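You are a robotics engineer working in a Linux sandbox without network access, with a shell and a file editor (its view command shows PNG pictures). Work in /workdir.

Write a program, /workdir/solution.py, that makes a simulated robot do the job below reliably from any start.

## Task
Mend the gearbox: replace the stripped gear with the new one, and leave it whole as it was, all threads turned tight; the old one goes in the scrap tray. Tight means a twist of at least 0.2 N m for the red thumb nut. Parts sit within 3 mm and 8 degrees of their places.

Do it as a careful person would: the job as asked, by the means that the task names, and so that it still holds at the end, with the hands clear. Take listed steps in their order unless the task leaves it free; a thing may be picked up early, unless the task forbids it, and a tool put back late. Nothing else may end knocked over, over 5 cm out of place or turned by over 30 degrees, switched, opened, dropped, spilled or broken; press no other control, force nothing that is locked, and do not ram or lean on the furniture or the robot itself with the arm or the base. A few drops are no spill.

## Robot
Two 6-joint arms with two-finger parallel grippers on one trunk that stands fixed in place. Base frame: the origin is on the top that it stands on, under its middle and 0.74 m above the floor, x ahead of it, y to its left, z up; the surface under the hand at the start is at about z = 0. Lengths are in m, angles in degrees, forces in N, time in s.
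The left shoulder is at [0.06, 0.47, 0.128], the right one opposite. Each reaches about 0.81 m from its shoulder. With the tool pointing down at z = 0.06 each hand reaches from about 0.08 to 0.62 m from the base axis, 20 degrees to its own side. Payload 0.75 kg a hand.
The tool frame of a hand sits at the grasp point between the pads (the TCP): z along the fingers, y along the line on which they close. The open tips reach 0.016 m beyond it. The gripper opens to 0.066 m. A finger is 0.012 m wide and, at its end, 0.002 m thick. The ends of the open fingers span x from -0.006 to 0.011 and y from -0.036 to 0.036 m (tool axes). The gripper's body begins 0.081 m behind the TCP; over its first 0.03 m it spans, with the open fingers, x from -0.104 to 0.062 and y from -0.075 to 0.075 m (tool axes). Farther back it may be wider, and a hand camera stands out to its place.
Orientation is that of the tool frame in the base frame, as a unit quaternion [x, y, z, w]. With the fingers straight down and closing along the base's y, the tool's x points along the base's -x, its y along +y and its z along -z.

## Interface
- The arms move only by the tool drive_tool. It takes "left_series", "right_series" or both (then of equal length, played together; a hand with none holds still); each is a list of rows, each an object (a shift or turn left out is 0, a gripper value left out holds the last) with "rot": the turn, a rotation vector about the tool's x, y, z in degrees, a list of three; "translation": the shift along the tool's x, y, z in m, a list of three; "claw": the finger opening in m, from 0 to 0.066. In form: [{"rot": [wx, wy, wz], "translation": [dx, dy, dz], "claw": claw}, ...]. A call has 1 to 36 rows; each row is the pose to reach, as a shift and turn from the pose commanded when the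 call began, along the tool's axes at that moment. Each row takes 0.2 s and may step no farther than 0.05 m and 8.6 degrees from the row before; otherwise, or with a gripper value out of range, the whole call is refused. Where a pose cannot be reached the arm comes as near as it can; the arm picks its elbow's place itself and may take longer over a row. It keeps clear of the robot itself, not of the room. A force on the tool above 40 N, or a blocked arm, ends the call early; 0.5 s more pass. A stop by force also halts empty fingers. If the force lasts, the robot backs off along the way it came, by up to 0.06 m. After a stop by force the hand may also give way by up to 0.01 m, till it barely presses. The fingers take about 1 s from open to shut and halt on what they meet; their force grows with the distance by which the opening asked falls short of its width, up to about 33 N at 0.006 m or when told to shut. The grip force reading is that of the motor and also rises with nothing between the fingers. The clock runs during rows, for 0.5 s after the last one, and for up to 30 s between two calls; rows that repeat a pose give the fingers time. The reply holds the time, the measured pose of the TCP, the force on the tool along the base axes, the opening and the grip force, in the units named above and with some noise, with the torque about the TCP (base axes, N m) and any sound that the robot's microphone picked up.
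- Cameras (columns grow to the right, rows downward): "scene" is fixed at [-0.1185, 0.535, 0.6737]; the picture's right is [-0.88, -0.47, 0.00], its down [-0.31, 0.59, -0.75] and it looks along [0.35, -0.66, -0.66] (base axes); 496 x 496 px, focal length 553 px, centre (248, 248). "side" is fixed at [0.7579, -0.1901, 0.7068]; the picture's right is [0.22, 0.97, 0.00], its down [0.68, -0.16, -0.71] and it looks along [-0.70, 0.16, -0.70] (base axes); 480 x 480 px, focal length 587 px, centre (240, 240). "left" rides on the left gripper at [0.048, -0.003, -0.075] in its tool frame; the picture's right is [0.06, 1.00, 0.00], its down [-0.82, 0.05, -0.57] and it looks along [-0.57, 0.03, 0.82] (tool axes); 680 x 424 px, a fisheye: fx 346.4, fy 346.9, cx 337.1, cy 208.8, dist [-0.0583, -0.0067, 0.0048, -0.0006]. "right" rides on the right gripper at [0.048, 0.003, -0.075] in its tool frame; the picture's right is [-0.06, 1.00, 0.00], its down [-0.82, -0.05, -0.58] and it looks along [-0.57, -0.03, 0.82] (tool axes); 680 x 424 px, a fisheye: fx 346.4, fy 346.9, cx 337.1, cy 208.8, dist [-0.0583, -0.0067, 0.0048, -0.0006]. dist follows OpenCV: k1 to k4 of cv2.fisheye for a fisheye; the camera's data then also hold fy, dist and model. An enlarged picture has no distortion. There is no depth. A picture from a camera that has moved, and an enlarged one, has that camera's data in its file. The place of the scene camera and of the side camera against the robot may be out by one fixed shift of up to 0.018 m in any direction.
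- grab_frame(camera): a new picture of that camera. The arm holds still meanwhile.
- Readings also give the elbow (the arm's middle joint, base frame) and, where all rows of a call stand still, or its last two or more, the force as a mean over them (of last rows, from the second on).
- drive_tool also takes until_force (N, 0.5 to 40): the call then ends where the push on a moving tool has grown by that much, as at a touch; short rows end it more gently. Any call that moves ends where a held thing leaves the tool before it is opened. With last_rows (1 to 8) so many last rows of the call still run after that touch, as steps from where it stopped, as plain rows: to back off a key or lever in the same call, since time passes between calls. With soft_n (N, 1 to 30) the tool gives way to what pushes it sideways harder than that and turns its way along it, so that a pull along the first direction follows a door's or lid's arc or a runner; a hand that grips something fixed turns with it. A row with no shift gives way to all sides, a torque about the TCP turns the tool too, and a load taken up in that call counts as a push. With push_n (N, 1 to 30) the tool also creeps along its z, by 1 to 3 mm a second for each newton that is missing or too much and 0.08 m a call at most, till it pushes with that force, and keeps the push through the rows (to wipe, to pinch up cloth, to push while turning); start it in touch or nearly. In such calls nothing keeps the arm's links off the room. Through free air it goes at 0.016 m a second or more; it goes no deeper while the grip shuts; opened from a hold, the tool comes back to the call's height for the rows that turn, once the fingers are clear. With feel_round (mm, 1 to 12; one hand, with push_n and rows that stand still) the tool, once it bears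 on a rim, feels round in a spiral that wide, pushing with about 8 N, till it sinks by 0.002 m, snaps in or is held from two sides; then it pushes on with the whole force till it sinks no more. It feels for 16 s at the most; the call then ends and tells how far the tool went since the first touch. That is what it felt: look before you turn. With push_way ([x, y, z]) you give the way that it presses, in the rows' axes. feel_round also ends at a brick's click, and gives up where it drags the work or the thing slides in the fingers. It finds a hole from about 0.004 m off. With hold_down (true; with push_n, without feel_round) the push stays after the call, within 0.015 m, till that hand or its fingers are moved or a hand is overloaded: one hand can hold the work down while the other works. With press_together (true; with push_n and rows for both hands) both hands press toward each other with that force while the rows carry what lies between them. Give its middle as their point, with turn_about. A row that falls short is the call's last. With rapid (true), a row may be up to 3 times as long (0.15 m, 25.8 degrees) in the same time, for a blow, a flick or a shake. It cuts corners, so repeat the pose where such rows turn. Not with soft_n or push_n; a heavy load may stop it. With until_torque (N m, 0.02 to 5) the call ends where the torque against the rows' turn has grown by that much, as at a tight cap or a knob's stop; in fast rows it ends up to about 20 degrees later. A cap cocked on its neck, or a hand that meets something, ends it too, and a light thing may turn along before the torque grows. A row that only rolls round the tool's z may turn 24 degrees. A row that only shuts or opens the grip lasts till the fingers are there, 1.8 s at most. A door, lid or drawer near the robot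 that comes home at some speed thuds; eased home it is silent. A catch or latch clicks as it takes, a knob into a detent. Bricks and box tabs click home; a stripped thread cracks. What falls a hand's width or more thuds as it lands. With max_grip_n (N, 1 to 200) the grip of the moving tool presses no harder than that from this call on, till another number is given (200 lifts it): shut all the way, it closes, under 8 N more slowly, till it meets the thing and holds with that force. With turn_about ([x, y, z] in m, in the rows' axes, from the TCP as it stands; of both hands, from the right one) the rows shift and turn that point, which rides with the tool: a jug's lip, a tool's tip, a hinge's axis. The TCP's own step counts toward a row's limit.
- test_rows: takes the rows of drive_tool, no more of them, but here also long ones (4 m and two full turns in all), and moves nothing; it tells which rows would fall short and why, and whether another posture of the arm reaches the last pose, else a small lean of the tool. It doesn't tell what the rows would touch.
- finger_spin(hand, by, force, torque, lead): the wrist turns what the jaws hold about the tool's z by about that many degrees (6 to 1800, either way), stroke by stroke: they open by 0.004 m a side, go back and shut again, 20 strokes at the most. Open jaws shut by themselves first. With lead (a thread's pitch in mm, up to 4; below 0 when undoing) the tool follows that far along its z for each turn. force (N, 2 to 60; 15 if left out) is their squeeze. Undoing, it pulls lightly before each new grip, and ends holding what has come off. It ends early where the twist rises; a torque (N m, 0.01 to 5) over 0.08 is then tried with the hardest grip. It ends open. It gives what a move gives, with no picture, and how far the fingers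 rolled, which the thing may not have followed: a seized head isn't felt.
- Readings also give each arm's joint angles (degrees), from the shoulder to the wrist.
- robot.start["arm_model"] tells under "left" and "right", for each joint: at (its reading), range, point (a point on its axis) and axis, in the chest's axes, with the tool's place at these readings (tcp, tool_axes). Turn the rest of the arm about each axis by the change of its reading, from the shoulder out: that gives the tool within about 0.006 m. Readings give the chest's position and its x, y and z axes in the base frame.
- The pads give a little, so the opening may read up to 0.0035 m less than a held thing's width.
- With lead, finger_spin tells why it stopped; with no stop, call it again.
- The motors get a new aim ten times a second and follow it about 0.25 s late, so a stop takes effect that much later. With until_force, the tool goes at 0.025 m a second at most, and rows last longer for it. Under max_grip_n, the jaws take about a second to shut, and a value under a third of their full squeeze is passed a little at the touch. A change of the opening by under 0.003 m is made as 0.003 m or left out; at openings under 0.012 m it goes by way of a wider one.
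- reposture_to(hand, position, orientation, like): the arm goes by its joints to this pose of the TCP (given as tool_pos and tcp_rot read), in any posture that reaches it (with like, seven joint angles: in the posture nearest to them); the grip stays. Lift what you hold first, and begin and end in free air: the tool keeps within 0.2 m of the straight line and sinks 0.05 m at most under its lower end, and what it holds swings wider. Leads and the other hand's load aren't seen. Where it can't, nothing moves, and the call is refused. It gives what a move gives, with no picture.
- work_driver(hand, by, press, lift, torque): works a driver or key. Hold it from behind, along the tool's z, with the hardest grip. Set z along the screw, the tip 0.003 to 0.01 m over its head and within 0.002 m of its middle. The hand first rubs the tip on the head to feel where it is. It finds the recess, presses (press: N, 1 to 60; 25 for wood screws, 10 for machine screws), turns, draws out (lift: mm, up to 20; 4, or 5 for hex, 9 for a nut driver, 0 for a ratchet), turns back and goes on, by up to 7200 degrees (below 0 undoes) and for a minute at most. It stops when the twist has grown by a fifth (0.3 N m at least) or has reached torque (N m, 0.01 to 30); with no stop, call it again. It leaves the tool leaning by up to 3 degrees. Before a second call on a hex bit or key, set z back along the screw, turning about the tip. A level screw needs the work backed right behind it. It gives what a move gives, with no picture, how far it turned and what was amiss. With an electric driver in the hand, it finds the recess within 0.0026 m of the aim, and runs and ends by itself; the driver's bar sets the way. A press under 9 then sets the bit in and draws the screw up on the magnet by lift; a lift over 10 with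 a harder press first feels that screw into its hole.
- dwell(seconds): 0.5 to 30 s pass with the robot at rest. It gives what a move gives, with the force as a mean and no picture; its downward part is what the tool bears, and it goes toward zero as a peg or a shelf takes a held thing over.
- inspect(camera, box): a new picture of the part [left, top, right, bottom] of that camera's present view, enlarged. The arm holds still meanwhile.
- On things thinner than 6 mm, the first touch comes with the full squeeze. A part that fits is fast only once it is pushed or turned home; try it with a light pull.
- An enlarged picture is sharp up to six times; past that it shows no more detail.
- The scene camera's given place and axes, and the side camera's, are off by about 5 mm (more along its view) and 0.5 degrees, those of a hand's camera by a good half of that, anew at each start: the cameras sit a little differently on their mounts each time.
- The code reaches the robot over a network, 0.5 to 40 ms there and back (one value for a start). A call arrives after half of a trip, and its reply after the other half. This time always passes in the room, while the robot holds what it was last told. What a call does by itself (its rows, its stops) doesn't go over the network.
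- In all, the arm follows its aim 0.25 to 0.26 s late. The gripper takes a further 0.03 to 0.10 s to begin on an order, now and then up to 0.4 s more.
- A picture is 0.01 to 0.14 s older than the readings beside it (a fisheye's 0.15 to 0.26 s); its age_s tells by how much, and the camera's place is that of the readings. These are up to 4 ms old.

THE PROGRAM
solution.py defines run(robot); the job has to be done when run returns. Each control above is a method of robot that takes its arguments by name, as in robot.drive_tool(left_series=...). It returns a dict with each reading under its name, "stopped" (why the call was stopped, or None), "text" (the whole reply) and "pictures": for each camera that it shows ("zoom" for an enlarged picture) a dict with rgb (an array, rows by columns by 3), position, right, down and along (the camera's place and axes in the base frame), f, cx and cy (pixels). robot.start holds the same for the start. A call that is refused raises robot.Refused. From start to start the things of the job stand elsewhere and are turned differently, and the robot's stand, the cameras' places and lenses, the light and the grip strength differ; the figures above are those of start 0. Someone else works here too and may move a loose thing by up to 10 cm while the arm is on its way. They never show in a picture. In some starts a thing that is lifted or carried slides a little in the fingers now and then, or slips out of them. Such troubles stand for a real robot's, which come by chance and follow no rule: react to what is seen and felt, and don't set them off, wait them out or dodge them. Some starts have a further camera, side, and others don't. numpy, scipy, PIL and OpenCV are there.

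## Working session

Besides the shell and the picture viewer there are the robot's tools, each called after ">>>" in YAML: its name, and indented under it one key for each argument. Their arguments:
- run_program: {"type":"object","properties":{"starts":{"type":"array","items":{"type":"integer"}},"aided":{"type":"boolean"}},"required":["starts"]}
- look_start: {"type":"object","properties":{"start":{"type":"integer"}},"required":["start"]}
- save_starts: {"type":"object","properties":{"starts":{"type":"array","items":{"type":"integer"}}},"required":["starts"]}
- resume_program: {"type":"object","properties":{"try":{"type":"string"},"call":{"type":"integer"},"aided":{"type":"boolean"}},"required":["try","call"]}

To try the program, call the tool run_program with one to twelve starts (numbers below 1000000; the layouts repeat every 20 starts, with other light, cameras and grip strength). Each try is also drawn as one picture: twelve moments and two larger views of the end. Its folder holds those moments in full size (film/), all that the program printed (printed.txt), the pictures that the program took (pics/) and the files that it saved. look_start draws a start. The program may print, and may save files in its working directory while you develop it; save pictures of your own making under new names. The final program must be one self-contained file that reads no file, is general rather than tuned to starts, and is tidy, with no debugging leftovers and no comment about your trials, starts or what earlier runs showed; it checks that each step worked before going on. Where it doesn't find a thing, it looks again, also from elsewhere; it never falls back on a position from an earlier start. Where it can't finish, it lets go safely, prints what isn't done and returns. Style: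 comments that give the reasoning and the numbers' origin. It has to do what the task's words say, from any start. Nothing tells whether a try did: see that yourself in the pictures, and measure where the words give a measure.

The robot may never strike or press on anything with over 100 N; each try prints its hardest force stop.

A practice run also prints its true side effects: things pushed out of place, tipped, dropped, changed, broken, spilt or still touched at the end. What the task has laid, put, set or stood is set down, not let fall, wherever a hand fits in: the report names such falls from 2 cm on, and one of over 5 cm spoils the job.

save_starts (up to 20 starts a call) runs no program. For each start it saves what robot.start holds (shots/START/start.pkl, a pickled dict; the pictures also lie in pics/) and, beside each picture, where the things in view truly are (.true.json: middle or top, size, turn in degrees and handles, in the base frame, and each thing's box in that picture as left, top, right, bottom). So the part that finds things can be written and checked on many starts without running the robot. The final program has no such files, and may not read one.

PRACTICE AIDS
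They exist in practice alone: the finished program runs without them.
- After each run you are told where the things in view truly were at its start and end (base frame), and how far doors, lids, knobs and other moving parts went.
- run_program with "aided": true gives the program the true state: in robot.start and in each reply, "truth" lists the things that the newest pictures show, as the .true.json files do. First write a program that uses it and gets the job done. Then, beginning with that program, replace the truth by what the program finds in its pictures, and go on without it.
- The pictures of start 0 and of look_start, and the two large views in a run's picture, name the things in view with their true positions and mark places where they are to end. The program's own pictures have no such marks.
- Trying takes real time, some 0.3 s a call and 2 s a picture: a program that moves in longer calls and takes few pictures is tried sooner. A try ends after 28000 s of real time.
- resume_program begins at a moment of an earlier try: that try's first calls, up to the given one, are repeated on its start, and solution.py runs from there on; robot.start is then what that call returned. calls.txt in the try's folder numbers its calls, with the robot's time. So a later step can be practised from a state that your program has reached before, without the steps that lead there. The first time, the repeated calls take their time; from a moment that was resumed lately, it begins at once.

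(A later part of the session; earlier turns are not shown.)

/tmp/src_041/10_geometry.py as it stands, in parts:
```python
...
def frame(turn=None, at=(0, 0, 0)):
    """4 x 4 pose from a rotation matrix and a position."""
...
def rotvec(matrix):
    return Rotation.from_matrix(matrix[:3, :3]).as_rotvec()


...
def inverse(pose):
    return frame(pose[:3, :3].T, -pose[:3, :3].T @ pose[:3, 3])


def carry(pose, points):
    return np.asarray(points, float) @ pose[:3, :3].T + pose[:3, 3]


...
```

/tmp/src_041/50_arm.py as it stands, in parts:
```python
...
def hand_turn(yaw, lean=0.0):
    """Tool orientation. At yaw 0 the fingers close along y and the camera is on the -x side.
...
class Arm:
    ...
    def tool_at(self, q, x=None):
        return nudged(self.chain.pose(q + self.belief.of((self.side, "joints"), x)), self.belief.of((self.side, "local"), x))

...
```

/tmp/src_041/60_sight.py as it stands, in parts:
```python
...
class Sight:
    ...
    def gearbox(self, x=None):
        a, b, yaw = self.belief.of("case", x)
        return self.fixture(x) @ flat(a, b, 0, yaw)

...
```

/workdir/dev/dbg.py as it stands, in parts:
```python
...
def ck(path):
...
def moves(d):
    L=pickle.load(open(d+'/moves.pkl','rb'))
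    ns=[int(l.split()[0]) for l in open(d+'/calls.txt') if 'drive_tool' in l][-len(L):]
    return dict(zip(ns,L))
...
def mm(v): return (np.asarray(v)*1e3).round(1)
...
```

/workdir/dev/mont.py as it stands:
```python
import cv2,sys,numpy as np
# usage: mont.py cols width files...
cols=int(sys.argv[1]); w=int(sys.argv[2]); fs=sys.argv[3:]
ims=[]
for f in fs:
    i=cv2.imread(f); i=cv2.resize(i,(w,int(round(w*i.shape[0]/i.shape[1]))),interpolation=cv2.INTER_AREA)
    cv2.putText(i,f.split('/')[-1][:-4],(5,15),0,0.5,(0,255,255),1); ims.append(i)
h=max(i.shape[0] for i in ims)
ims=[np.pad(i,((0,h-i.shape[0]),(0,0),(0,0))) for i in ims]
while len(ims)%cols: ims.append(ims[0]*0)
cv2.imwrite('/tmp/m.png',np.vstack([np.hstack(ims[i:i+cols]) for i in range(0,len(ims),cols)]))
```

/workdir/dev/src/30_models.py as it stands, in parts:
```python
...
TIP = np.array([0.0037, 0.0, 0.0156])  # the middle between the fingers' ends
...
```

>>> run_program:
  starts: [108,109,110,111,112,113,114,115,116,117]

```text
start 108: the program ran to its end; ended at 1883 s after 742 calls; force stops 0; side effects: none; picture: runs/042_start108/film.png
truly, at the start (base frame, m): new gear middle [0.032, -0.095, 0.011], turned -27.0 degrees; middle gear middle [0.15, -0.052, 0.042], turned -90.0 degrees; output gear middle [0.15, -0.088, 0.053], turned -90.0 degrees; bearing bridge middle [0.15, -0.05, 0.07], turned -90.0 degrees; red thumb nut middle [0.15, 0.034, 0.081], turned -90.0 degrees; red thumb nut middle [0.15, -0.134, 0.081], turned -90.0 degrees; stripped gear middle [0.15, -0.016, 0.031], turned -90.0 degrees; scrap tray top [0.159, 0.248, 0.004], turned -125.0 degrees; leaflet middle [0.377, -0.105, 0.133], turned -90.0 degrees; scrap tray middle [0.159, 0.248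, 0.015], turned -125.0 degrees; gearbox case middle [0.181, -0.05, 0.05], turned -90.0 degrees; parts bin middle [0.4, 0.5, 0.043], turned -92.0 degrees; limit switch middle [0.328, 0.545, 0.013], turned -90.0 degrees
truly, at the end (base frame, m): new gear middle [0.15, -0.016, 0.031], turned 10.0 degrees; middle gear middle [0.15, -0.052, 0.042], turned -109.0 degrees; output gear middle [0.15, -0.088, 0.053], turned -90.0 degrees; bearing bridge middle [0.15, -0.051, 0.069], turned -90.0 degrees; red thumb nut middle [0.151, 0.034, 0.081], turned -159.0 degrees; red thumb nut middle [0.149, -0.134, 0.081], turned -82.0 degrees; stripped gear middle [0.156, 0.25, 0.015], turned -49.0 degrees; scrap tray top [0.159, 0.248, 0.004], turned -125.0 degrees; parts bin middle [0.4, 0.5, 0.043], turned -92.0 degrees; parts bin middle [0.4, -0.6, 0.043], turned -88.0 degrees; scrap tray middle [0.159, 0.248, 0.015], turned -125.0 degrees; hex bolt middle [0.369, -0.63, 0.009], turned -87.0 degrees; leaflet middle [0.377, -0.105, 0.133], turned -90.0 degrees
[189] TROUBLE the second nut slipped out of the fingers
[358] TROUBLE the middle gear slipped out of the fingers
[479] TROUBLE the bridge slipped out of the fingers
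[649] TROUBLE the second nut slipped out of the fingers
DONE
cpu 179

start 109: the program ran to its end; ended at 1566 s after 697 calls; force stops 0; side effects: none; picture: runs/042_start109/film.png
truly, at the start (base frame, m): new gear middle [0.186, -0.323, 0.011], turned 93.0 degrees; middle gear middle [0.2, -0.102, 0.042], turned -90.0 degrees; output gear middle [0.2, -0.138, 0.053], turned -90.0 degrees; bearing bridge middle [0.2, -0.1, 0.07], turned -90.0 degrees; red thumb nut middle [0.2, -0.016, 0.081], turned -90.0 degrees; red thumb nut middle [0.2, -0.184, 0.081], turned -90.0 degrees; stripped gear middle [0.2, -0.066, 0.031], turned -90.0 degrees; scrap tray top [0.175, 0.174, 0.004], turned -93.0 degrees; gearbox case middle [0.231, -0.1, 0.05], turned -90.0 degrees; leaflet middle [0.451, -0.12, 0.133], turned -94.0 degrees; scrap tray middle [0.175, 0.174, 0.015], turned -93.0 degrees; parts bin middle [0.45, -0.65, 0.043], turned -88.0 degrees; hex bolt middle [0.419, -0.68, 0.009], turned -87.0 degrees
truly, at the end (base frame, m): new gear middle [0.2, -0.066, 0.031], turned 111.0 degrees; middle gear middle [0.2, -0.102, 0.042], turned 11.0 degrees; output gear middle [0.199, -0.138, 0.053], turned -84.0 degrees; bearing bridge middle [0.2, -0.1, 0.069], turned -90.0 degrees; red thumb nut middle [0.201, -0.016, 0.081], turned -153.0 degrees; red thumb nut middle [0.199, -0.184, 0.081], turned 70.0 degrees; stripped gear middle [0.175, 0.173, 0.015], turned 157.0 degrees; scrap tray top [0.175, 0.174, 0.004], turned -93.0 degrees; limit switch middle [0.378, 0.495, 0.013], turned -90.0 degrees; parts bin middle [0.45, 0.45, 0.043], turned -92.0 degrees; parts bin middle [0.45, -0.65, 0.043], turned -88.0 degrees; scrap tray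 middle [0.175, 0.174, 0.015], turned -93.0 degrees; hex bolt middle [0.419, -0.68, 0.009], turned -87.0 degrees; leaflet middle [0.451, -0.12, 0.133], turned -94.0 degrees; gearbox case middle [0.231, -0.1, 0.05], turned -90.0 degrees
[154] TROUBLE the second nut slipped out of the fingers
[172] TROUBLE no hand can take the second nut
[220] TROUBLE the bridge slipped out of the fingers
[354] TROUBLE the middle gear slipped out of the fingers
[406] TROUBLE the output gear slipped out of the fingers
[453] TROUBLE the bridge slipped out of the fingers
[611] TROUBLE the second nut slipped out of the fingers
DONE
cpu 230

start 110: the program ran to its end; ended at 792 s after 359 calls; force stops 0; side effects: none; picture: runs/042_start110/film.png
truly, at the start (base frame, m): new gear middle [0.391, -0.214, 0.011], turned 148.0 degrees; middle gear middle [0.35, -0.052, 0.042], turned -90.0 degrees; output gear middle [0.35, -0.088, 0.053], turned -90.0 degrees; bearing bridge middle [0.35, -0.05, 0.07], turned -90.0 degrees; red thumb nut middle [0.35, 0.034, 0.081], turned -90.0 degrees; red thumb nut middle [0.35, -0.134, 0.081], turned -90.0 degrees; stripped gear middle [0.35, -0.016, 0.031], turned -90.0 degrees; scrap tray top [0.306, 0.227, 0.004], turned -72.0 degrees; gearbox case middle [0.381, -0.05, 0.05], turned -90.0 degrees; scrap tray middle [0.306, 0.227, 0.015], turned -72.0 degrees; leaflet middle [0.605, -0.066, 0.133], turned -90.0 degrees
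truly, at the end (base frame, m): new gear middle [0.391, -0.214, 0.011], turned 148.0 degrees; middle gear middle [0.204, -0.201, 0.011], turned -110.0 degrees; output gear middle [0.285, -0.24, 0.011], turned -90.0 degrees; bearing bridge middle [0.202, -0.041, 0.005], turned -119.0 degrees; red thumb nut middle [0.26, 0.099, 0.008], turned -95.0 degrees; red thumb nut middle [0.245, -0.14, 0.008], turned -95.0 degrees; stripped gear middle [0.336, -0.041, 0.038], turned -84.0 degrees; scrap tray top [0.306, 0.227, 0.004], turned -72.0 degrees; scrap tray middle [0.306, 0.227, 0.015], turned -72.0 degrees; limit switch middle [0.525, 0.46, 0.013], turned -93.0 degrees; limit switch middle [0.584, 0.459, 0.013], turned -94.0 degrees; hex bolt middle [0.587, -0.567, 0.009], turned -90.0 degrees; parts bin middle [0.6, 0.5, 0.043], turned -92.0 degrees; hex bolt middle [0.569, -0.63, 0.009], turned -87.0 degrees; hex bolt middle [0.61, -0.566, 0.009], turned -86.0 degrees; parts bin middle [0.6, -0.6, 0.043], turned -88.0 degrees
[215] TROUBLE the middle gear slipped out of the fingers
[257] TROUBLE the left hand did not get hold of the middle gear
[271] TROUBLE the left hand did not get hold of the middle gear
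[285] TROUBLE the left hand did not get hold of the middle gear
[299] TROUBLE the left hand did not get hold of the middle gear
[313] TROUBLE the left hand did not get hold of the middle gear
[327] TROUBLE the left hand did not get hold of the middle gear
[341] TROUBLE the left hand did not get hold of the middle gear
GAVE UP take the middle gear off
[357] TROUBLE the middle gear is not where it was
cpu 79

start 111: the program ran to its end; ended at 1734 s after 659 calls; force stops 0; side effects: none; picture: runs/042_start111/film.png
truly, at the start (base frame, m): new gear middle [0.183, -0.276, 0.011], turned -41.0 degrees; middle gear middle [0.15, -0.052, 0.042], turned -90.0 degrees; output gear middle [0.15, -0.088, 0.053], turned -90.0 degrees; bearing bridge middle [0.15, -0.05, 0.07], turned -90.0 degrees; red thumb nut middle [0.15, 0.034, 0.081], turned -90.0 degrees; red thumb nut middle [0.15, -0.134, 0.081], turned -90.0 degrees; stripped gear middle [0.15, -0.016, 0.031], turned -90.0 degrees; scrap tray top [0.094, 0.231, 0.004], turned -59.0 degrees; leaflet middle [0.386, 0.005, 0.133], turned -93.0 degrees; gearbox case middle [0.181, -0.05, 0.05], turned -90.0 degrees; scrap tray middle [0.094, 0.231, 0.015], turned -59.0 degrees
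truly, at the end (base frame, m): new gear middle [0.15, -0.016, 0.031], turned -91.0 degrees; middle gear middle [0.15, -0.052, 0.042], turned -73.0 degrees; output gear middle [0.15, -0.088, 0.053], turned 1.0 degrees; bearing bridge middle [0.151, -0.05, 0.069], turned -90.0 degrees; red thumb nut middle [0.151, 0.034, 0.081], turned -123.0 degrees; red thumb nut middle [0.149, -0.134, 0.081], turned -152.0 degrees; stripped gear middle [0.093, 0.23, 0.015], turned -148.0 degrees; scrap tray top [0.094, 0.231, 0.004], turned -59.0 degrees; limit switch middle [0.328, 0.545, 0.013], turned -90.0 degrees; parts bin middle [0.4, 0.5, 0.043], turned -92.0 degrees; parts bin middle [0.4, -0.6, 0.043], turned -88.0 degrees; hex bolt middle [0.369, -0.63, 0.009], turned -87.0 degrees; scrap tray middle [0.094, 0.231, 0.015], turned -59.0 degrees
[225] TROUBLE the output gear slipped out of the fingers
[288] TROUBLE the middle gear slipped out of the fingers
[441] TROUBLE the bridge slipped out of the fingers
[567] TROUBLE the second nut is not where it was
DONE
cpu 152

start 112: the program ran to its end; ended at 899 s after 343 calls; force stops 0; side effects: none; picture: runs/042_start112/film.png
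truly, at the start (base frame, m): new gear middle [0.12, -0.255, 0.011], turned 164.0 degrees; middle gear middle [0.1, -0.102, 0.042], turned -90.0 degrees; output gear middle [0.1, -0.138, 0.053], turned -90.0 degrees; bearing bridge middle [0.1, -0.1, 0.07], turned -90.0 degrees; red thumb nut middle [0.1, -0.016, 0.081], turned -90.0 degrees; red thumb nut middle [0.1, -0.184, 0.081], turned -90.0 degrees; stripped gear middle [0.1, -0.066, 0.031], turned -90.0 degrees; scrap tray top [0.182, 0.135, 0.004], turned -96.0 degrees; parts bin middle [0.35, 0.45, 0.043], turned -92.0 degrees; limit switch middle [0.421, 0.406, 0.013], turned -89.0 degrees; limit switch middle [0.334, 0.41, 0.013], turned -94.0 degrees; limit switch middle [0.277, 0.495, 0.013], turned -90.0 degrees; limit switch middle [0.275, 0.41, 0.013], turned -93.0 degrees; leaflet middle [0.36, -0.117, 0.133], turned -91.0 degrees; gearbox case middle [0.131, -0.1, 0.05], turned -90.0 degrees; scrap tray middle [0.182, 0.135, 0.015], turned -96.0 degrees
truly, at the end (base frame, m): new gear middle [0.12, -0.255, 0.011], turned 164.0 degrees; middle gear middle [0.18, 0.019, 0.019], turned 132.0 degrees; output gear middle [0.32, -0.398, 0.011], turned 180.0 degrees; bearing bridge middle [0.24, -0.419, 0.005], turned 119.0 degrees; red thumb nut middle [0.28, 0.239, 0.008], turned -141.0 degrees; red thumb nut middle [0.199, -0.28, 0.008], turned 54.0 degrees; stripped gear middle [0.1, -0.066, 0.031], turned -90.0 degrees; scrap tray top [0.182, 0.135, 0.004], turned -96.0 degrees; limit switch middle [0.275, 0.41, 0.013], turned -93.0 degrees; limit switch middle [0.277, 0.495, 0.013], turned -90.0 degrees; parts bin middle [0.35, 0.45, 0.043], turned -92.0 degrees; limit switch middle [0.334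, 0.41, 0.013], turned -94.0 degrees; limit switch middle [0.421, 0.406, 0.013], turned -89.0 degrees; parts bin middle [0.35, -0.65, 0.043], turned -88.0 degrees; hex bolt middle [0.319, -0.68, 0.009], turned -87.0 degrees; leaflet middle [0.36, -0.117, 0.133], turned -91.0 degrees
[278] TROUBLE the middle gear slipped out of the fingers
[322] TROUBLE the middle gear cannot be set down with this grip
[322] TROUBLE the middle gear cannot be set down with this grip
[322] TROUBLE the middle gear cannot be set down with this grip
[322] TROUBLE the middle gear cannot be set down with this grip
[322] TROUBLE the middle gear cannot be set down with this grip
[322] TROUBLE the middle gear cannot be set down with this grip
[322] TROUBLE the middle gear cannot be set down with this grip
GAVE UP take the middle gear off
[322] TROUBLE the middle gear cannot be set down with this grip
[322] TROUBLE the middle gear cannot be set down with this grip
[322] TROUBLE the middle gear cannot be set down with this grip
[322] TROUBLE the middle gear cannot be set down with this grip
[322] TROUBLE the middle gear cannot be set down with this grip
[322] TROUBLE the middle gear cannot be set down with this grip
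[322] TROUBLE the middle gear cannot be set down with this grip
[322] TROUBLE the middle gear cannot be set down with this grip
cpu 65

start 113: the program ran to its end; ended at 965 s after 392 calls; force stops 0; side effects: none; picture: runs/042_start113/film.png
truly, at the start (base frame, m): new gear middle [0.326, -0.234, 0.011], turned -116.0 degrees; middle gear middle [0.35, -0.052, 0.042], turned -90.0 degrees; output gear middle [0.35, -0.088, 0.053], turned -90.0 degrees; bearing bridge middle [0.35, -0.05, 0.07], turned -90.0 degrees; red thumb nut middle [0.35, 0.034, 0.081], turned -90.0 degrees; red thumb nut middle [0.35, -0.134, 0.081], turned -90.0 degrees; stripped gear middle [0.35, -0.016, 0.031], turned -90.0 degrees; scrap tray top [0.276, 0.212, 0.004], turned -87.0 degrees; scrap tray middle [0.276, 0.212, 0.015], turned -87.0 degrees; gearbox case middle [0.381, -0.05, 0.05], turned -90.0 degrees; leaflet middle [0.583, 0.023, 0.133], turned -89.0 degrees
truly, at the end (base frame, m): new gear middle [0.326, -0.234, 0.011], turned -116.0 degrees; middle gear middle [0.401, -0.297, 0.011], turned -120.0 degrees; output gear middle [0.241, -0.217, 0.011], turned -90.0 degrees; bearing bridge middle [0.199, 0.002, 0.005], turned -60.0 degrees; red thumb nut middle [0.258, 0.062, 0.008], turned -95.0 degrees; red thumb nut middle [0.24, -0.137, 0.008], turned -95.0 degrees; stripped gear middle [0.355, 0.011, 0.039], turned -12.0 degrees; scrap tray top [0.276, 0.212, 0.004], turned -87.0 degrees; scrap tray middle [0.276, 0.212, 0.015], turned -87.0 degrees; parts bin middle [0.6, 0.5, 0.043], turned -92.0 degrees; hex bolt middle [0.587, -0.567, 0.009], turned -90.0 degrees; hex bolt middle [0.569, -0.63, 0.009], turned -87.0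 degrees; hex bolt middle [0.61, -0.566, 0.009], turned -86.0 degrees; parts bin middle [0.6, -0.6, 0.043], turned -88.0 degrees
[175] TROUBLE the bridge slipped out of the fingers
[264] TROUBLE the stripped gear slipped out of the fingers
[359] TROUBLE the stripped gear was not found
[390] TROUBLE no hand can take the stripped gear
[390] TROUBLE no hand can take the stripped gear
[390] TROUBLE no hand can take the stripped gear
[390] TROUBLE no hand can take the stripped gear
[390] TROUBLE no hand can take the stripped gear
[390] TROUBLE no hand can take the stripped gear
GAVE UP put the stripped gear in the scrap tray
cpu 166

start 114: the program ran to its end; ended at 1039 s after 439 calls; force stops 0; side effects: none; picture: runs/042_start114/film.png
truly, at the start (base frame, m): new gear middle [0.215, -0.277, 0.011], turned 58.0 degrees; middle gear middle [0.15, -0.052, 0.042], turned -90.0 degrees; output gear middle [0.15, -0.088, 0.053], turned -90.0 degrees; bearing bridge middle [0.15, -0.05, 0.07], turned -90.0 degrees; red thumb nut middle [0.15, 0.034, 0.081], turned -90.0 degrees; red thumb nut middle [0.15, -0.134, 0.081], turned -90.0 degrees; stripped gear middle [0.15, -0.016, 0.031], turned -90.0 degrees; scrap tray top [0.161, 0.251, 0.004], turned -84.0 degrees; leaflet middle [0.403, -0.063, 0.133], turned -88.0 degrees; gearbox case middle [0.181, -0.05, 0.05], turned -90.0 degrees; scrap tray middle [0.161, 0.251, 0.015], turned -84.0 degrees
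truly, at the end (base frame, m): new gear middle [0.15, -0.016, 0.031], turned -78.0 degrees; middle gear middle [0.15, -0.052, 0.042], turned -91.0 degrees; output gear middle [0.15, -0.088, 0.053], turned -101.0 degrees; bearing bridge middle [0.067, -0.033, 0.005], turned -85.0 degrees; red thumb nut middle [0.195, 0.121, 0.008], turned -153.0 degrees; red thumb nut middle [0.136, -0.239, 0.008], turned -96.0 degrees; stripped gear middle [0.16, 0.25, 0.015], turned 167.0 degrees; scrap tray top [0.161, 0.251, 0.004], turned -84.0 degrees; parts bin middle [0.4, 0.5, 0.043], turned -92.0 degrees; hex bolt middle [0.41, -0.566, 0.009], turned -86.0 degrees; parts bin middle [0.4, -0.6, 0.043], turned -88.0 degrees; scrap tray middle [0.161, 0.251, 0.015], turned -84.0 degrees; hex bolt middle [0.476, -0.564, 0.009], turned -89.0 degrees; leaflet middle [0.403, -0.063, 0.133], turned -88.0 degrees
[258] TROUBLE the stripped gear slipped out of the fingers
[387] TROUBLE the bridge slipped out of the fingers
[417] TROUBLE the bridge slipped out of the fingers
[437] TROUBLE no hand can take the bridge
[437] TROUBLE no hand can take the bridge
[437] TROUBLE no hand can take the bridge
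[437] TROUBLE no hand can take the bridge
[437] TROUBLE no hand can take the bridge
[437] TROUBLE no hand can take the bridge
GAVE UP put the bridge on
cpu 122

start 115: the program ran to its end; ended at 1244 s after 604 calls; force stops 0; side effects: none; picture: runs/042_start115/film.png
truly, at the start (base frame, m): new gear middle [0.326, -0.243, 0.011], turned 85.0 degrees; middle gear middle [0.3, 0.048, 0.042], turned -90.0 degrees; output gear middle [0.3, 0.012, 0.053], turned -90.0 degrees; bearing bridge middle [0.3, 0.05, 0.07], turned -90.0 degrees; red thumb nut middle [0.3, 0.134, 0.081], turned -90.0 degrees; red thumb nut middle [0.3, -0.034, 0.081], turned -90.0 degrees; stripped gear middle [0.3, 0.084, 0.031], turned -90.0 degrees; scrap tray top [0.218, 0.332, 0.004], turned -59.0 degrees; leaflet middle [0.531, 0.028, 0.133], turned -91.0 degrees; gearbox case middle [0.331, 0.05, 0.05], turned -90.0 degrees; scrap tray middle [0.218, 0.332, 0.015], turned -59.0 degrees
truly, at the end (base frame, m): new gear middle [0.3, 0.084, 0.031], turned -69.0 degrees; middle gear middle [0.3, 0.047, 0.042], turned -101.0 degrees; output gear middle [0.3, 0.012, 0.053], turned -77.0 degrees; bearing bridge middle [0.3, 0.05, 0.069], turned -91.0 degrees; red thumb nut middle [0.301, 0.134, 0.081], turned -136.0 degrees; red thumb nut middle [0.299, -0.034, 0.081], turned -95.0 degrees; stripped gear middle [0.217, 0.331, 0.015], turned -75.0 degrees; scrap tray top [0.218, 0.332, 0.004], turned -59.0 degrees; scrap tray middle [0.218, 0.332, 0.015], turned -59.0 degrees; hex bolt middle [0.519, -0.53, 0.009], turned -87.0 degrees; hex bolt middle [0.537, -0.467, 0.009], turned -90.0 degrees; parts bin middle [0.55, -0.5, 0.043], turned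 -88.0 degrees; hex bolt middle [0.56, -0.466, 0.009], turned -86.0 degrees; parts bin middle [0.55, 0.6, 0.043], turned -92.0 degrees; hex bolt middle [0.626, -0.464, 0.009], turned -89.0 degrees; gearbox case middle [0.331, 0.05, 0.05], turned -90.0 degrees
[237] TROUBLE the middle gear slipped out of the fingers
[337] TROUBLE the middle gear slipped out of the fingers
[394] TROUBLE the output gear slipped out of the fingers
[440] TROUBLE the bridge is not where it was
DONE
cpu 117

start 116: the program ran to its end; ended at 1550 s after 706 calls; force stops 0; side effects: none; picture: runs/042_start116/film.png
truly, at the start (base frame, m): new gear middle [0.135, -0.064, 0.011], turned 120.0 degrees; middle gear middle [0.25, -0.002, 0.042], turned -90.0 degrees; output gear middle [0.25, -0.038, 0.053], turned -90.0 degrees; bearing bridge middle [0.25, 0.0, 0.07], turned -90.0 degrees; red thumb nut middle [0.25, 0.084, 0.081], turned -90.0 degrees; red thumb nut middle [0.25, -0.084, 0.081], turned -90.0 degrees; stripped gear middle [0.25, 0.034, 0.031], turned -90.0 degrees; scrap tray top [0.258, 0.302, 0.004], turned -73.0 degrees; leaflet middle [0.515, -0.076, 0.133], turned -90.0 degrees; gearbox case middle [0.281, 0.0, 0.05], turned -90.0 degrees; scrap tray middle [0.258, 0.302, 0.015], turned -73.0 degrees; limit switch middle [0.425, 0.51, 0.013], turned -93.0 degrees; parts bin middle [0.5, 0.55, 0.043], turned -92.0 degrees; limit switch middle [0.427, 0.595, 0.013], turned -90.0 degrees
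truly, at the end (base frame, m): new gear middle [0.25, 0.034, 0.031], turned 23.0 degrees; middle gear middle [0.25, -0.002, 0.042], turned 67.0 degrees; output gear middle [0.25, -0.038, 0.053], turned -99.0 degrees; bearing bridge middle [0.25, 0.0, 0.069], turned -90.0 degrees; red thumb nut middle [0.251, 0.084, 0.081], turned -119.0 degrees; red thumb nut middle [0.249, -0.084, 0.081], turned -118.0 degrees; stripped gear middle [0.259, 0.301, 0.015], turned -27.0 degrees; scrap tray top [0.258, 0.302, 0.004], turned -73.0 degrees; scrap tray middle [0.258, 0.302, 0.015], turned -73.0 degrees; limit switch middle [0.427, 0.595, 0.013], turned -90.0 degrees; hex bolt middle [0.488, -0.516, 0.009], turned -90.0 degrees; hex bolt middle [0.469, -0.58, 0.009], turned -87.0 degrees; parts bin middle [0.5, -0.55, 0.043], turned -88.0 degrees; hex bolt middle [0.51, -0.516, 0.009], turned -86.0 degrees; parts bin middle [0.5, 0.55, 0.043], turned -92.0 degrees; hex bolt middle [0.576, -0.514, 0.009], turned -89.0 degrees
[179] TROUBLE the bridge slipped out of the fingers
[249] TROUBLE the middle gear slipped out of the fingers
[377] TROUBLE the stripped gear slipped out of the fingers
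[456] TROUBLE the middle gear slipped out of the fingers
[554] TROUBLE the first nut slipped out of the fingers
DONE
cpu 208

start 117: the program ran to its end; ended at 1067 s after 516 calls; force stops 0; side effects: none; picture: runs/042_start117/film.png
truly, at the start (base frame, m): new gear middle [0.311, -0.231, 0.011], turned -19.0 degrees; middle gear middle [0.2, -0.002, 0.042], turned -90.0 degrees; output gear middle [0.2, -0.038, 0.053], turned -90.0 degrees; bearing bridge middle [0.2, 0.0, 0.07], turned -90.0 degrees; red thumb nut middle [0.2, 0.084, 0.081], turned -90.0 degrees; red thumb nut middle [0.2, -0.084, 0.081], turned -90.0 degrees; stripped gear middle [0.2, 0.034, 0.031], turned -90.0 degrees; scrap tray top [0.231, 0.303, 0.004], turned -93.0 degrees; leaflet middle [0.46, 0.076, 0.133], turned -92.0 degrees; gearbox case middle [0.231, 0.0, 0.05], turned -90.0 degrees; scrap tray middle [0.231, 0.303, 0.015], turned -93.0 degrees; limit switch middle [0.375, 0.51, 0.013], turned -93.0 degrees
truly, at the end (base frame, m): new gear middle [0.2, 0.034, 0.031], turned -2.0 degrees; middle gear middle [0.2, -0.002, 0.042], turned -83.0 degrees; output gear middle [0.2, -0.038, 0.053], turned -106.0 degrees; bearing bridge middle [0.2, 0.0, 0.069], turned -91.0 degrees; red thumb nut middle [0.201, 0.084, 0.081], turned -120.0 degrees; red thumb nut middle [0.199, -0.084, 0.081], turned -108.0 degrees; stripped gear middle [0.231, 0.303, 0.015], turned -60.0 degrees; scrap tray top [0.231, 0.303, 0.004], turned -93.0 degrees; scrap tray middle [0.231, 0.303, 0.015], turned -93.0 degrees; hex bolt middle [0.437, -0.517, 0.009], turned -90.0 degrees; parts bin middle [0.45, 0.55, 0.043], turned -92.0 degrees; parts bin middle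 [0.45, -0.55, 0.043], turned -88.0 degrees; hex bolt middle [0.46, -0.516, 0.009], turned -86.0 degrees; hex bolt middle [0.526, -0.514, 0.009], turned -89.0 degrees; leaflet middle [0.46, 0.076, 0.133], turned -92.0 degrees
[273] TROUBLE the new gear slipped out of the fingers
DONE
cpu 63
```

```bash
cd /workdir; f() { grep -v "  v[0-9]\|twist\|on pin\|lowered\|caught" runs/042_start$1/log.txt | cut -c1-150; }; f 110 | sed -n '/CK 05/,$p' | head -60; echo; f 112 | sed -n '/CK 05/,$p' | head -40
```

```text
[205 455] CK 05 call 205 t 454.7
[205 455] take middle gear None
[209 461]    part middle gear 0.84 [ 0.1  0.5 -0.7] z 30.3
[215 473] TROUBLE the middle gear slipped out of the fingers
[215 473] search middle gear None
[220 481]    part middle gear 0.38 [ -3.9   2.7 -10.1] z 20.9
[227 491]    fallen 0.63 0.86 144 [334.9 -75.7  36.8] tilt 179
[231 506]    fallen 0.63 0.67 115 [335.7 -76.6  48.8] tilt 3
[236 523]    fallen 0.63 0.79 128 [335.9 -75.   36.5] tilt 179
[236 523] EXAMINE mid lead [-12. -24.  55.] seen [-11. -25.  36.] t0 UPT
[236 523] take middle gear None
[240 543]    part middle gear 0.87 [ 0.4 -0.4  0.3] z 25.3
[243 548] hand_over middle gear right
[247 556]    load middle gear 0.86 [ 0.1  0.4 -0.2] tilt 0.9 w 48.5 1
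[250 562]    offered 0.65 111 [ 1.2 -2.   2.1] tilt 0.6
[253 567]    offered 0.68 108 [0.2 0.1 1.2] tilt 0.3
[257 576] TROUBLE the left hand did not get hold of the middle gear
[257 576] hand_over middle gear right
[261 585]    load middle gear 0.88 [ 0.2  0.  -0.2] tilt 0.4 w 48.5 1
[264 593]    offered 0.71 119 [ 1.  -1.2  4.9] tilt 1.5
[267 598]    offered 0.7 109 [0.5 1.1 2.2] tilt 1.4
[271 607] TROUBLE the left hand did not get hold of the middle gear
[271 607] hand_over middle gear right
[275 619]    load middle gear 0.89 [ 0.1 -0.1 -0. ] tilt 0.3 w 48.5 1
[278 625]    offered 0.74 123 [-0.2 -2.3  1.5] tilt 1.1
[281 630]    offered 0.74 115 [-0.5  0.5  0.9] tilt 0.8
[285 639] TROUBLE the left hand did not get hold of the middle gear
[285 639] hand_over middle gear right
[289 647]    load middle gear 0.92 [ 0.  0. -0.] tilt 0.1 w 48.5 1
[292 653]    offered 0.71 120 [ 0.2 -1.6 -0.8] tilt 0.3
[295 658]    offered 0.66 103 [-0.5  1.  -0.4] tilt 1.3
[299 667] TROUBLE the left hand did not get hold of the middle gear
[299 667] hand_over middle gear right
[303 675]    load middle gear 0.87 [-1.6 -0.1 -0.2] tilt 0.7 w 48.8 1
[306 681]    offered 0.67 116 [ 1.5 -0.2  1.5] tilt 1.1
[309 685]    offered 0.67 104 [ 0.6  0.9 -0.2] tilt 0.4
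[313 694] TROUBLE the left hand did not get hold of the middle gear
[313 694] hand_over middle gear right
[317 706]    load middle gear 0.91 [-0.1 -0.   0.1] tilt 0.2 w 48.8 1
[320 712]    offered 0.69 122 [ 1.3 -1.1 -0.5] tilt 0.8
[323 716]    offered 0.66 102 [-0.1  0.3 -1.1] tilt 0.4
[327 726] TROUBLE the left hand did not get hold of the middle gear
[327 726] hand_over middle gear right
[331 737]    load middle gear 0.95 [ 0.1 -0.  -0.1] tilt 0.2 w 48.8 1
[334 743]    offered 0.72 125 [ 1.  -1.1 -1.3] tilt 0.4
[337 747]    offered 0.63 97 [ 0.1  0.4 -0.7] tilt 0.5
[341 756] TROUBLE the left hand did not get hold of the middle gear
[341 756] CK end call 341 t 756.5
[341 756] set_down middle gear right
[346 771]    load middle gear 0.88 [-0.1 -0.  -0.1] tilt 0.2 w 48.8 1
[357 786]    part middle gear 0.36 [ 0.8 -2.6 -0.4] z -0.4
[357 786] TROUBLE the middle gear is not where it was
[359 792] Not done: take the middle gear off; put the stripped gear in the scrap tray; put the new gear on; put the middle gear on; put the output gea

[265 718] CK 05 call 265 t 718.1
[265 718] take middle gear None
[269 727]    part middle gear 0.92 [-0.  -0.  -2.3] z 28.7
[275 738] set_down middle gear right
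[278 744] TROUBLE the middle gear slipped out of the fingers
[278 744] search middle gear None
[282 750]    part middle gear 0.46 [ 0.  -0.1 10.1] z 41.1
[289 759]    fallen 0.96 0.93 149 [234.3 -22.3   9.7] tilt 179
[293 771]    fallen 0.96 0.87 144 [234.6 -22.4  10.4] tilt 180
[297 789]    fallen 0.96 0.89 126 [234.1 -21.6  10. ] tilt 178
[297 789] EXAMINE mid lead [142.  81.   5.] seen [134.  78.  11.] t0 UPT
[297 789] take middle gear None
[304 820]    part middle gear 0.9 [-0.2  0.3 -0.6] z -0.6
[307 826] hand_over middle gear left
[312 838]    load middle gear 0.86 [-0.3  0.2  0. ] tilt 0.2 w 48.7 1
[315 846]    offered 0.74 126 [-0.3 -0.3  0.2] tilt 0.9
[318 850]    offered 0.72 113 [-0.1 -0.9  0.4] tilt 0.6
[322 860] set_down middle gear right
[322 860] TROUBLE the middle gear cannot be set down with this grip
[322 860] set_down middle gear right
[322 860] TROUBLE the middle gear cannot be set down with this grip
[322 860] set_down middle gear right
[322 860] TROUBLE the middle gear cannot be set down with this grip
[322 860] set_down middle gear right
[322 860] TROUBLE the middle gear cannot be set down with this grip
[322 860] set_down middle gear right
[322 860] TROUBLE the middle gear cannot be set down with this grip
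[322 860] set_down middle gear right
[322 860] TROUBLE the middle gear cannot be set down with this grip
[322 860] set_down middle gear right
[322 860] TROUBLE the middle gear cannot be set down with this grip
[322 860] CK end call 322 t 859.5
[322 860] set_down middle gear right
[322 860] TROUBLE the middle gear cannot be set down with this grip
[322 860] set_down middle gear right
[322 860] TROUBLE the middle gear cannot be set down with this grip
[322 860] set_down middle gear right
[322 860] TROUBLE the middle gear cannot be set down with this grip
[322 860] set_down middle gear right
[322 860] TROUBLE the middle gear cannot be set down with this grip
```

```bash
cd /workdir/runs; python3 ../dev/mont.py 3 600 042_start110/v209.jpg 042_start110/v220.jpg 042_start110/v227.jpg 042_start110/v231.jpg 042_start110/v240.jpg 042_start110/v247.jpg 042_start110/v253.jpg 042_start110/v346.jpg 042_start110/v357.jpg; cd /workdir;  export OMP_NUM_THREADS=1 OPENBLAS_NUM_THREADS=1; cat > /tmp/a.py <<'E'
exec(open('/workdir/dev/dbg.py').read())
d='runs/042_start110'
M=ck(d+'/ck_end.pkl')
for n,(side,path,q,f,t,w,st) in moves(d).items():
    a=M.arms[side=='right']; T=a.tool_at(q)
    if 208<n<260: print(n,side,len(path),mm(T[:3,3]),f,mm(w),st)
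M=ck('runs/042_start112/ck_end.pkl'); p=M.middle
print(p.in_hand, p.upturned)
for g in (inverse(p.in_hand),): print(g, mm(carry(g,TIP)))
E
timeout 500 python3 /tmp/a.py
```

```text
210 right 9 [349.5 -48.7  75.5] [1.3 1.8 5.1] 30.8 None
211 right 4 [348.9 -49.3  73.2] [2.  1.8 3.1] 30.8 None
212 right 7 [349.2 -49.   59.8] [0.8 2.4 4.1] 30.8 None
213 right 3 [349.2 -49.   59.7] [-1.8 -2.7  0.6] 19.8 None
214 right 12 [349.3 -48.7  69.2] [ 2.3  4.7 -4.9] 19.8 None
215 right 13 [348.6 -49.9  88.4] [ 2.8  4.8 -1.2] 5.5 was stopped by force
216 right 4 [347.7 -51.3 122.7] [  0.4   0.3 -12. ] 5.7 None
218 right 20 [373.6 -54.8  82.9] [13.6 15.   2.5] 66.0 None
221 right 5 [373.4 -56.  126.1] [0.8 1.6 2.1] 66.0 None
222 right 9 [331.8 -48.  216. ] [10.9 16.2  6.6] 66.0 None
225 right 16 [307.9 -76.8 115.7] [1.2 3.3 3.1] 66.0 None
228 right 2 [306.3 -78.3 125.7] [ 0.2 -0.4 -5.4] 66.0 None
229 right 30 [352.9 -99.6 100.6] [1.6 1.1 4.2] 66.0 None
232 right 4 [ 352.6 -101.   126. ] [-1.   1.1 -4.7] 66.0 None
233 right 37 [339.7 -56.9 131.2] [-4.3 -6.3 -0.7] 66.0 None
234 right 6 [338.6 -54.8 101.9] [11.5 18.7  2. ] 66.0 None
237 right 4 [338.1 -54.4 129.2] [-10.2 -17.2  -4.3] 66.0 None
238 right 35 [335.7 -73.2  94.9] [1.8 1.7 3.6] 62.1 None
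241 right 7 [336.4 -72.3  68.1] [1.1 2.8 3.5] 62.1 None
242 right 7 [336.5 -72.   53.6] [1.3 1.4 3.6] 62.1 None
243 right 3 [336.3 -72.1  53.6] [-0.6 -0.1  0.4] 48.5 None
244 right 7 [335.9 -73.5 136.7] [-0.1 -0.7 -6.2] 48.5 None
245 right 22 [363.9  73.1 237. ] [ 8.2  9.6 -3.6] 48.5 None
248 left 25 [360.2 176.  231.2] [0.5 0.1 3. ] 31.1 None
251 left 12 [362.7 130.  232.8] [-7.4  4.2 -0.3] 31.1 None
254 left 9 [363.1 103.6 234.5] [-7.   5.   0.4] 31.1 None
255 left 3 [363.2 103.5 234.6] [ 0.4 -0.8 -0.6] 0.0 None
256 left 3 [363.1 103.5 234.5] [-0.6  1.  -0.9] 31.1 None
257 left 12 [363.5 173.2 232.2] [ 7.9 -4.4 -2.8] 31.1 None
258 left 21 [258.6 441.2 257.5] [ 4.8 -1.4  0.8] 31.1 None
259 right 13 [363.7  73.8 236.3] [-0.1 -1.1 -6.6] 48.5 None
[[-0.1337  0.991  -0.0012  0.005 ]
 [ 0.991   0.1337 -0.      0.0001]
 [ 0.0002 -0.0012 -1.      0.0268]
 [ 0.      0.      0.      1.    ]] False
[[-0.1337  0.991   0.0002  0.0005]
 [ 0.991   0.1337 -0.0012 -0.0049]
 [-0.0012 -0.     -1.      0.0268]
 [ 0.      0.      0.      1.    ]] [ 0.  -1.3 11.2]
```

View /tmp/m.png

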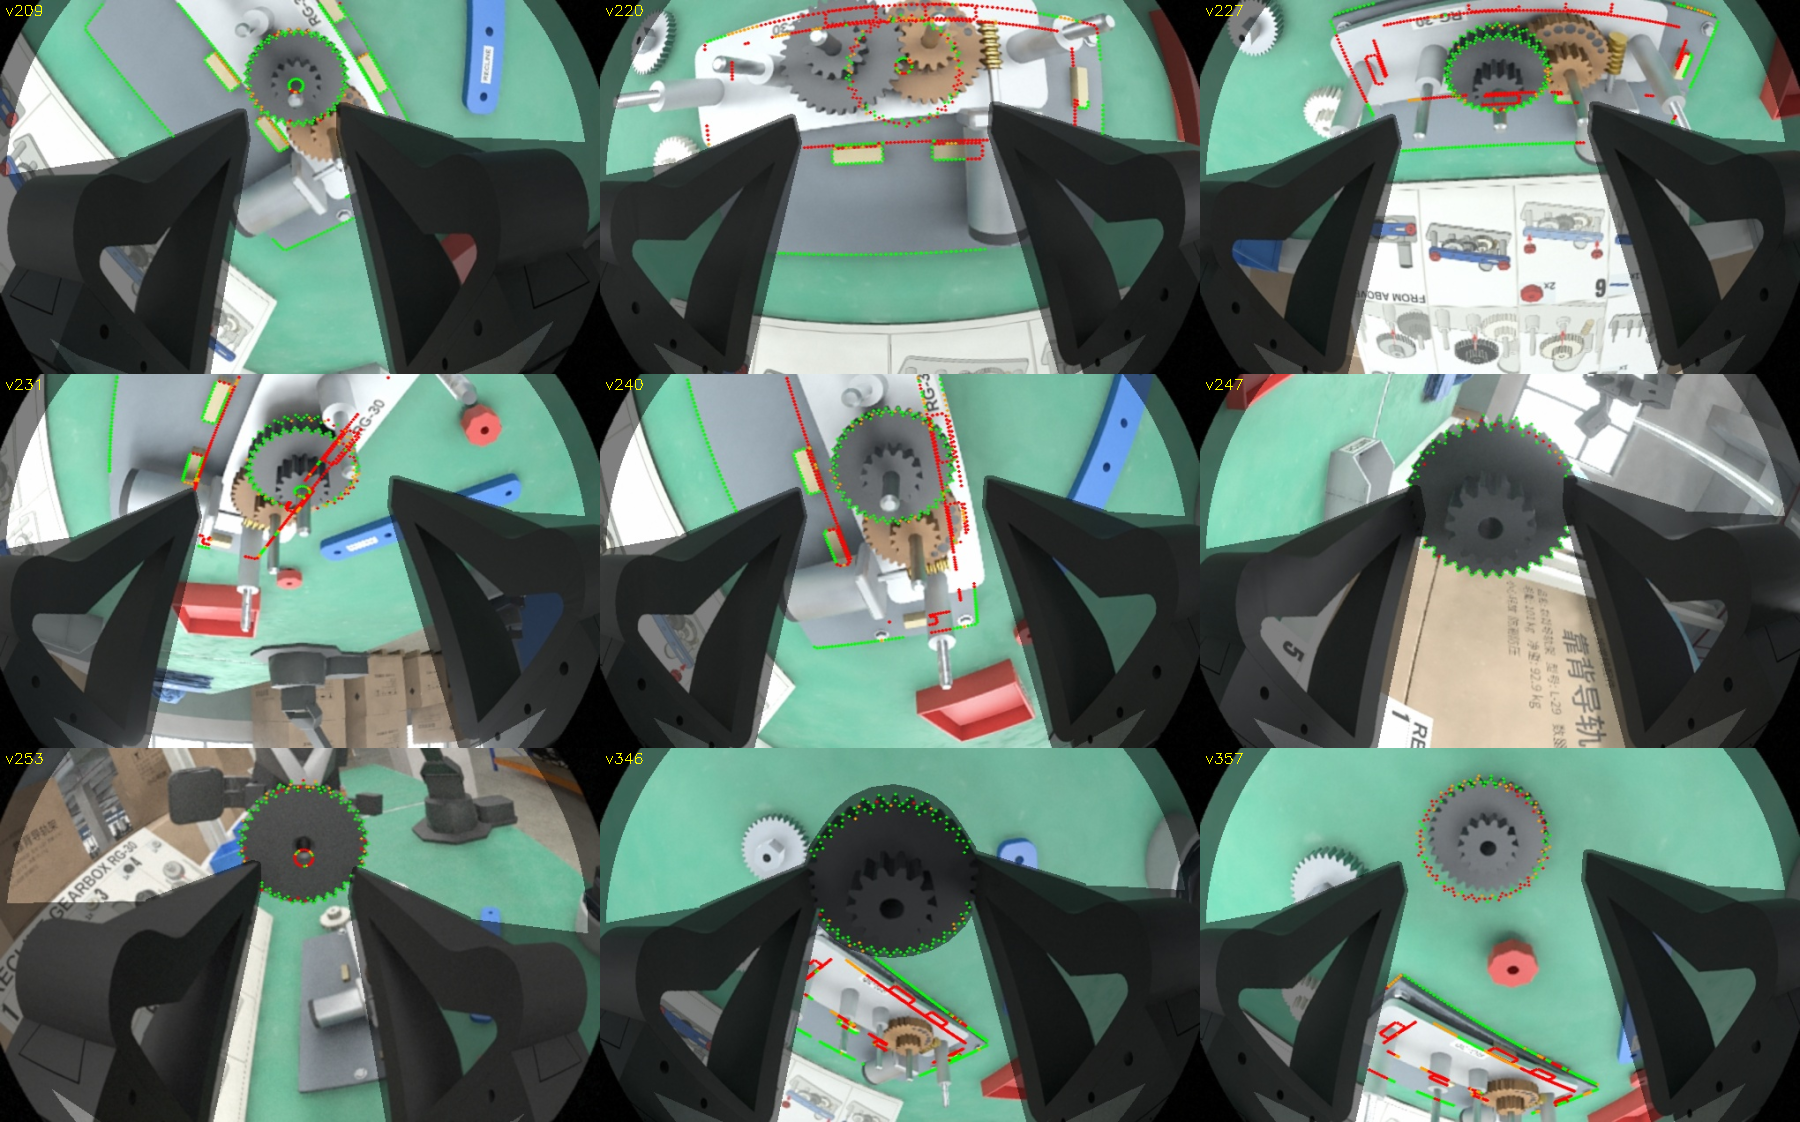

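```bash
cd /workdir; sed -n 208,222p runs/042_start110/calls.txt; ls runs/042_start110/film; export OMP_NUM_THREADS=1 OPENBLAS_NUM_THREADS=1; cat > /tmp/a.py <<'E'
exec(open('/workdir/dev/dbg.py').read())
d='runs/042_start110'
M=ck(d+'/ck_05.pkl')
G=inverse(M.gearbox())
for n,(side,path,q,f,t,w,st) in moves(d).items():
    a=M.arms[side=='right']; T=a.tool_at(q)
    if 205<n<217:
        print(n,side,len(path),mm(carry(G@T,TIP)),np.degrees(rotvec(T@frame(hand_turn(0)))).round(1),f,t,mm(w),st)
        if n in(214,215):
            for p in path: print('      ',mm(carry(G@a.tool_at(p),TIP)),np.degrees(p).round(2))
            print('   q',np.degrees(q).round(2))
E
timeout 500 python3 /tmp/a.py; grep -n "" runs/042_start110/log.txt | sed -n '/CK 05/,+12p'
```

```text
208 461.2 s dwell
209 461.2 s grab_frame
210 463.4 s drive_tool
211 464.6 s drive_tool
212 466.3 s drive_tool
213 467.6 s drive_tool
214 470.4 s drive_tool
215 472.9 s drive_tool
216 474.1 s drive_tool
217 474.8 s reposture_to
218 479.9 s drive_tool
219 481.0 s dwell
220 481.0 s grab_frame
221 482.7 s drive_tool
222 484.8 s drive_tool
00_0s.png
01_34s.png
02_86s.png
03_111s.png
04_141s.png
05_180s.png
06_253s.png
07_319s.png
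08_402s.png
09_505s.png
10_694s.png
11_792s.png
206 right 5 [ -66.6 -190.6  108.5] [ 0.7  1.2 51.9] [-0.7  0.4 -5.8] [ 0.15 -0.21  0.02] 30.8 None
207 right 16 [ -0.4  -3.  100.2] [ 0.2 -0.  59. ] [-1.8 -3.9  1.8] [-0.24  0.14  0.02] 30.8 None
210 right 9 [ 0.5 -0.2 59.8] [ 0.3 -0.4 59. ] [1.3 1.8 5.1] [-0.3   0.19 -0.04] 30.8 None
211 right 4 [-0.2 -0.9 57.6] [ 0.2 -0.1 58.9] [2.  1.8 3.1] [ 0.08 -0.05  0.02] 30.8 None
212 right 7 [ 0.2 -0.6 44.2] [ 0.1 -0.1 59. ] [0.8 2.4 4.1] [-0.25  0.16  0.01] 30.8 None
213 right 3 [ 0.2 -0.6 44.1] [ 0.1 -0.  59. ] [-1.8 -2.7  0.6] [ 0.23 -0.2  -0.01] 19.8 None
214 right 12 [ 0.2 -0.3 53.6] [ 0.2  0.3 59. ] [ 2.3  4.7 -4.9] [ 0.31 -0.1   0.01] 19.8 None
       [ 1.8  2.2 57.9] [56.84 33.66 69.95 -2.32 72.41 -2.49]
       [ 2.6  3.4 67.8] [56.84 32.72 69.64 -2.32 72.71 -2.49]
       [ 2.5  3.3 69.5] [56.84 32.62 69.47 -2.32 72.98 -2.49]
       [ 2.5  3.3 71.3] [56.84 32.52 69.3  -2.32 73.25 -2.49]
       [ 2.4  3.2 73. ] [56.84 32.42 69.13 -2.32 73.52 -2.49]
       [ 2.4  3.1 74.8] [56.84 32.33 68.95 -2.32 73.8  -2.49]
       [ 2.3  3.1 76.6] [56.84 32.23 68.77 -2.32 74.07 -2.49]
       [ 2.3  3.  78.3] [56.84 32.14 68.59 -2.32 74.34 -2.49]
       [ 2.2  2.9 80.1] [56.84 32.05 68.4  -2.32 74.62 -2.49]
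       [ 2.2  2.8 81.8] [56.84 31.96 68.22 -2.32 74.9  -2.49]
       [ 2.2  2.8 81.8] [56.84 31.96 68.22 -2.32 74.9  -2.49]
       [ 2.2  2.8 81.8] [56.84 31.96 68.22 -2.32 74.9  -2.49]
   q [56.8  34.77 68.84 -2.25 74.31 -2.63]
215 right 13 [-0.6 -1.6 72.9] [-0.2  0.7 59.1] [ 2.8  4.8 -1.2] [-0.27  0.12  0.02] 5.5 was stopped by force
       [ 2.2  2.8 81.8] [56.84 31.96 68.22 -2.32 74.9  -2.49]
       [ 2.2  3.3 77.3] [56.84 32.45 68.25 -2.27 74.65 -2.49]
       [ 2.1  3.1 81.3] [56.84 32.22 67.87 -2.27 75.23 -2.49]
       [ 2.   2.9 85.2] [56.84 32.   67.47 -2.27 75.82 -2.49]
       [ 1.9  2.8 89.2] [56.84 31.79 67.07 -2.27 76.41 -2.49]
       [ 1.8  2.6 93.2] [56.84 31.59 66.65 -2.27 77.01 -2.49]
       [ 1.7  2.4 97.1] [56.84 31.39 66.22 -2.27 77.61 -2.49]
       [  1.5   2.2 101.1] [56.84 31.21 65.77 -2.27 78.21 -2.49]
       [  1.4   2.1 105. ] [56.84 31.03 65.31 -2.27 78.83 -2.49]
       [  1.3   1.9 109. ] [56.84 30.86 64.83 -2.27 79.45 -2.49]
       [  1.7   1.4 113. ] [56.84 30.7  64.34 -2.44 80.07 -2.49]
       [  0.6   1.9 116.9] [56.98 30.55 63.83 -2.44 80.7  -2.49]
       [  0.5   1.7 120.9] [56.98 30.41 63.31 -2.44 81.34 -2.49]
   q [56.82 33.96 66.5  -2.33 77.98 -2.67]
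216 right 4 [ -1.4  -3.2 107.2] [-0.4  1.2 59.1] [  0.4   0.3 -12. ] [ 0.21 -0.15  0.03] 5.7 None
71:[205 455] CK 05 call 205 t 454.7
72:[205 455] take middle gear None
73:[209 461]    part middle gear 0.84 [ 0.1  0.5 -0.7] z 30.3
74:[209 461]       on pin [-0.1  0.3  0. ]
75:[215 473] TROUBLE the middle gear slipped out of the fingers
76:     v209 right [(0.9, 262), (0.84, 142)]
77:[215 473] search middle gear None
78:[220 481]    part middle gear 0.38 [ -3.9   2.7 -10.1] z 20.9
79:     v220 right [(0.28, 118), (0.28, 119), (0.38, 61)]
80:     v224 right [(0.39, 187), (0.39, 188)]
81:[227 491]    fallen 0.63 0.86 144 [334.9 -75.7  36.8] tilt 179
82:     v227 right [(0.29, 121), (0.29, 121), (0.86, 144)]
83:[231 506]    fallen 0.63 0.67 115 [335.7 -76.6  48.8] tilt 3
```

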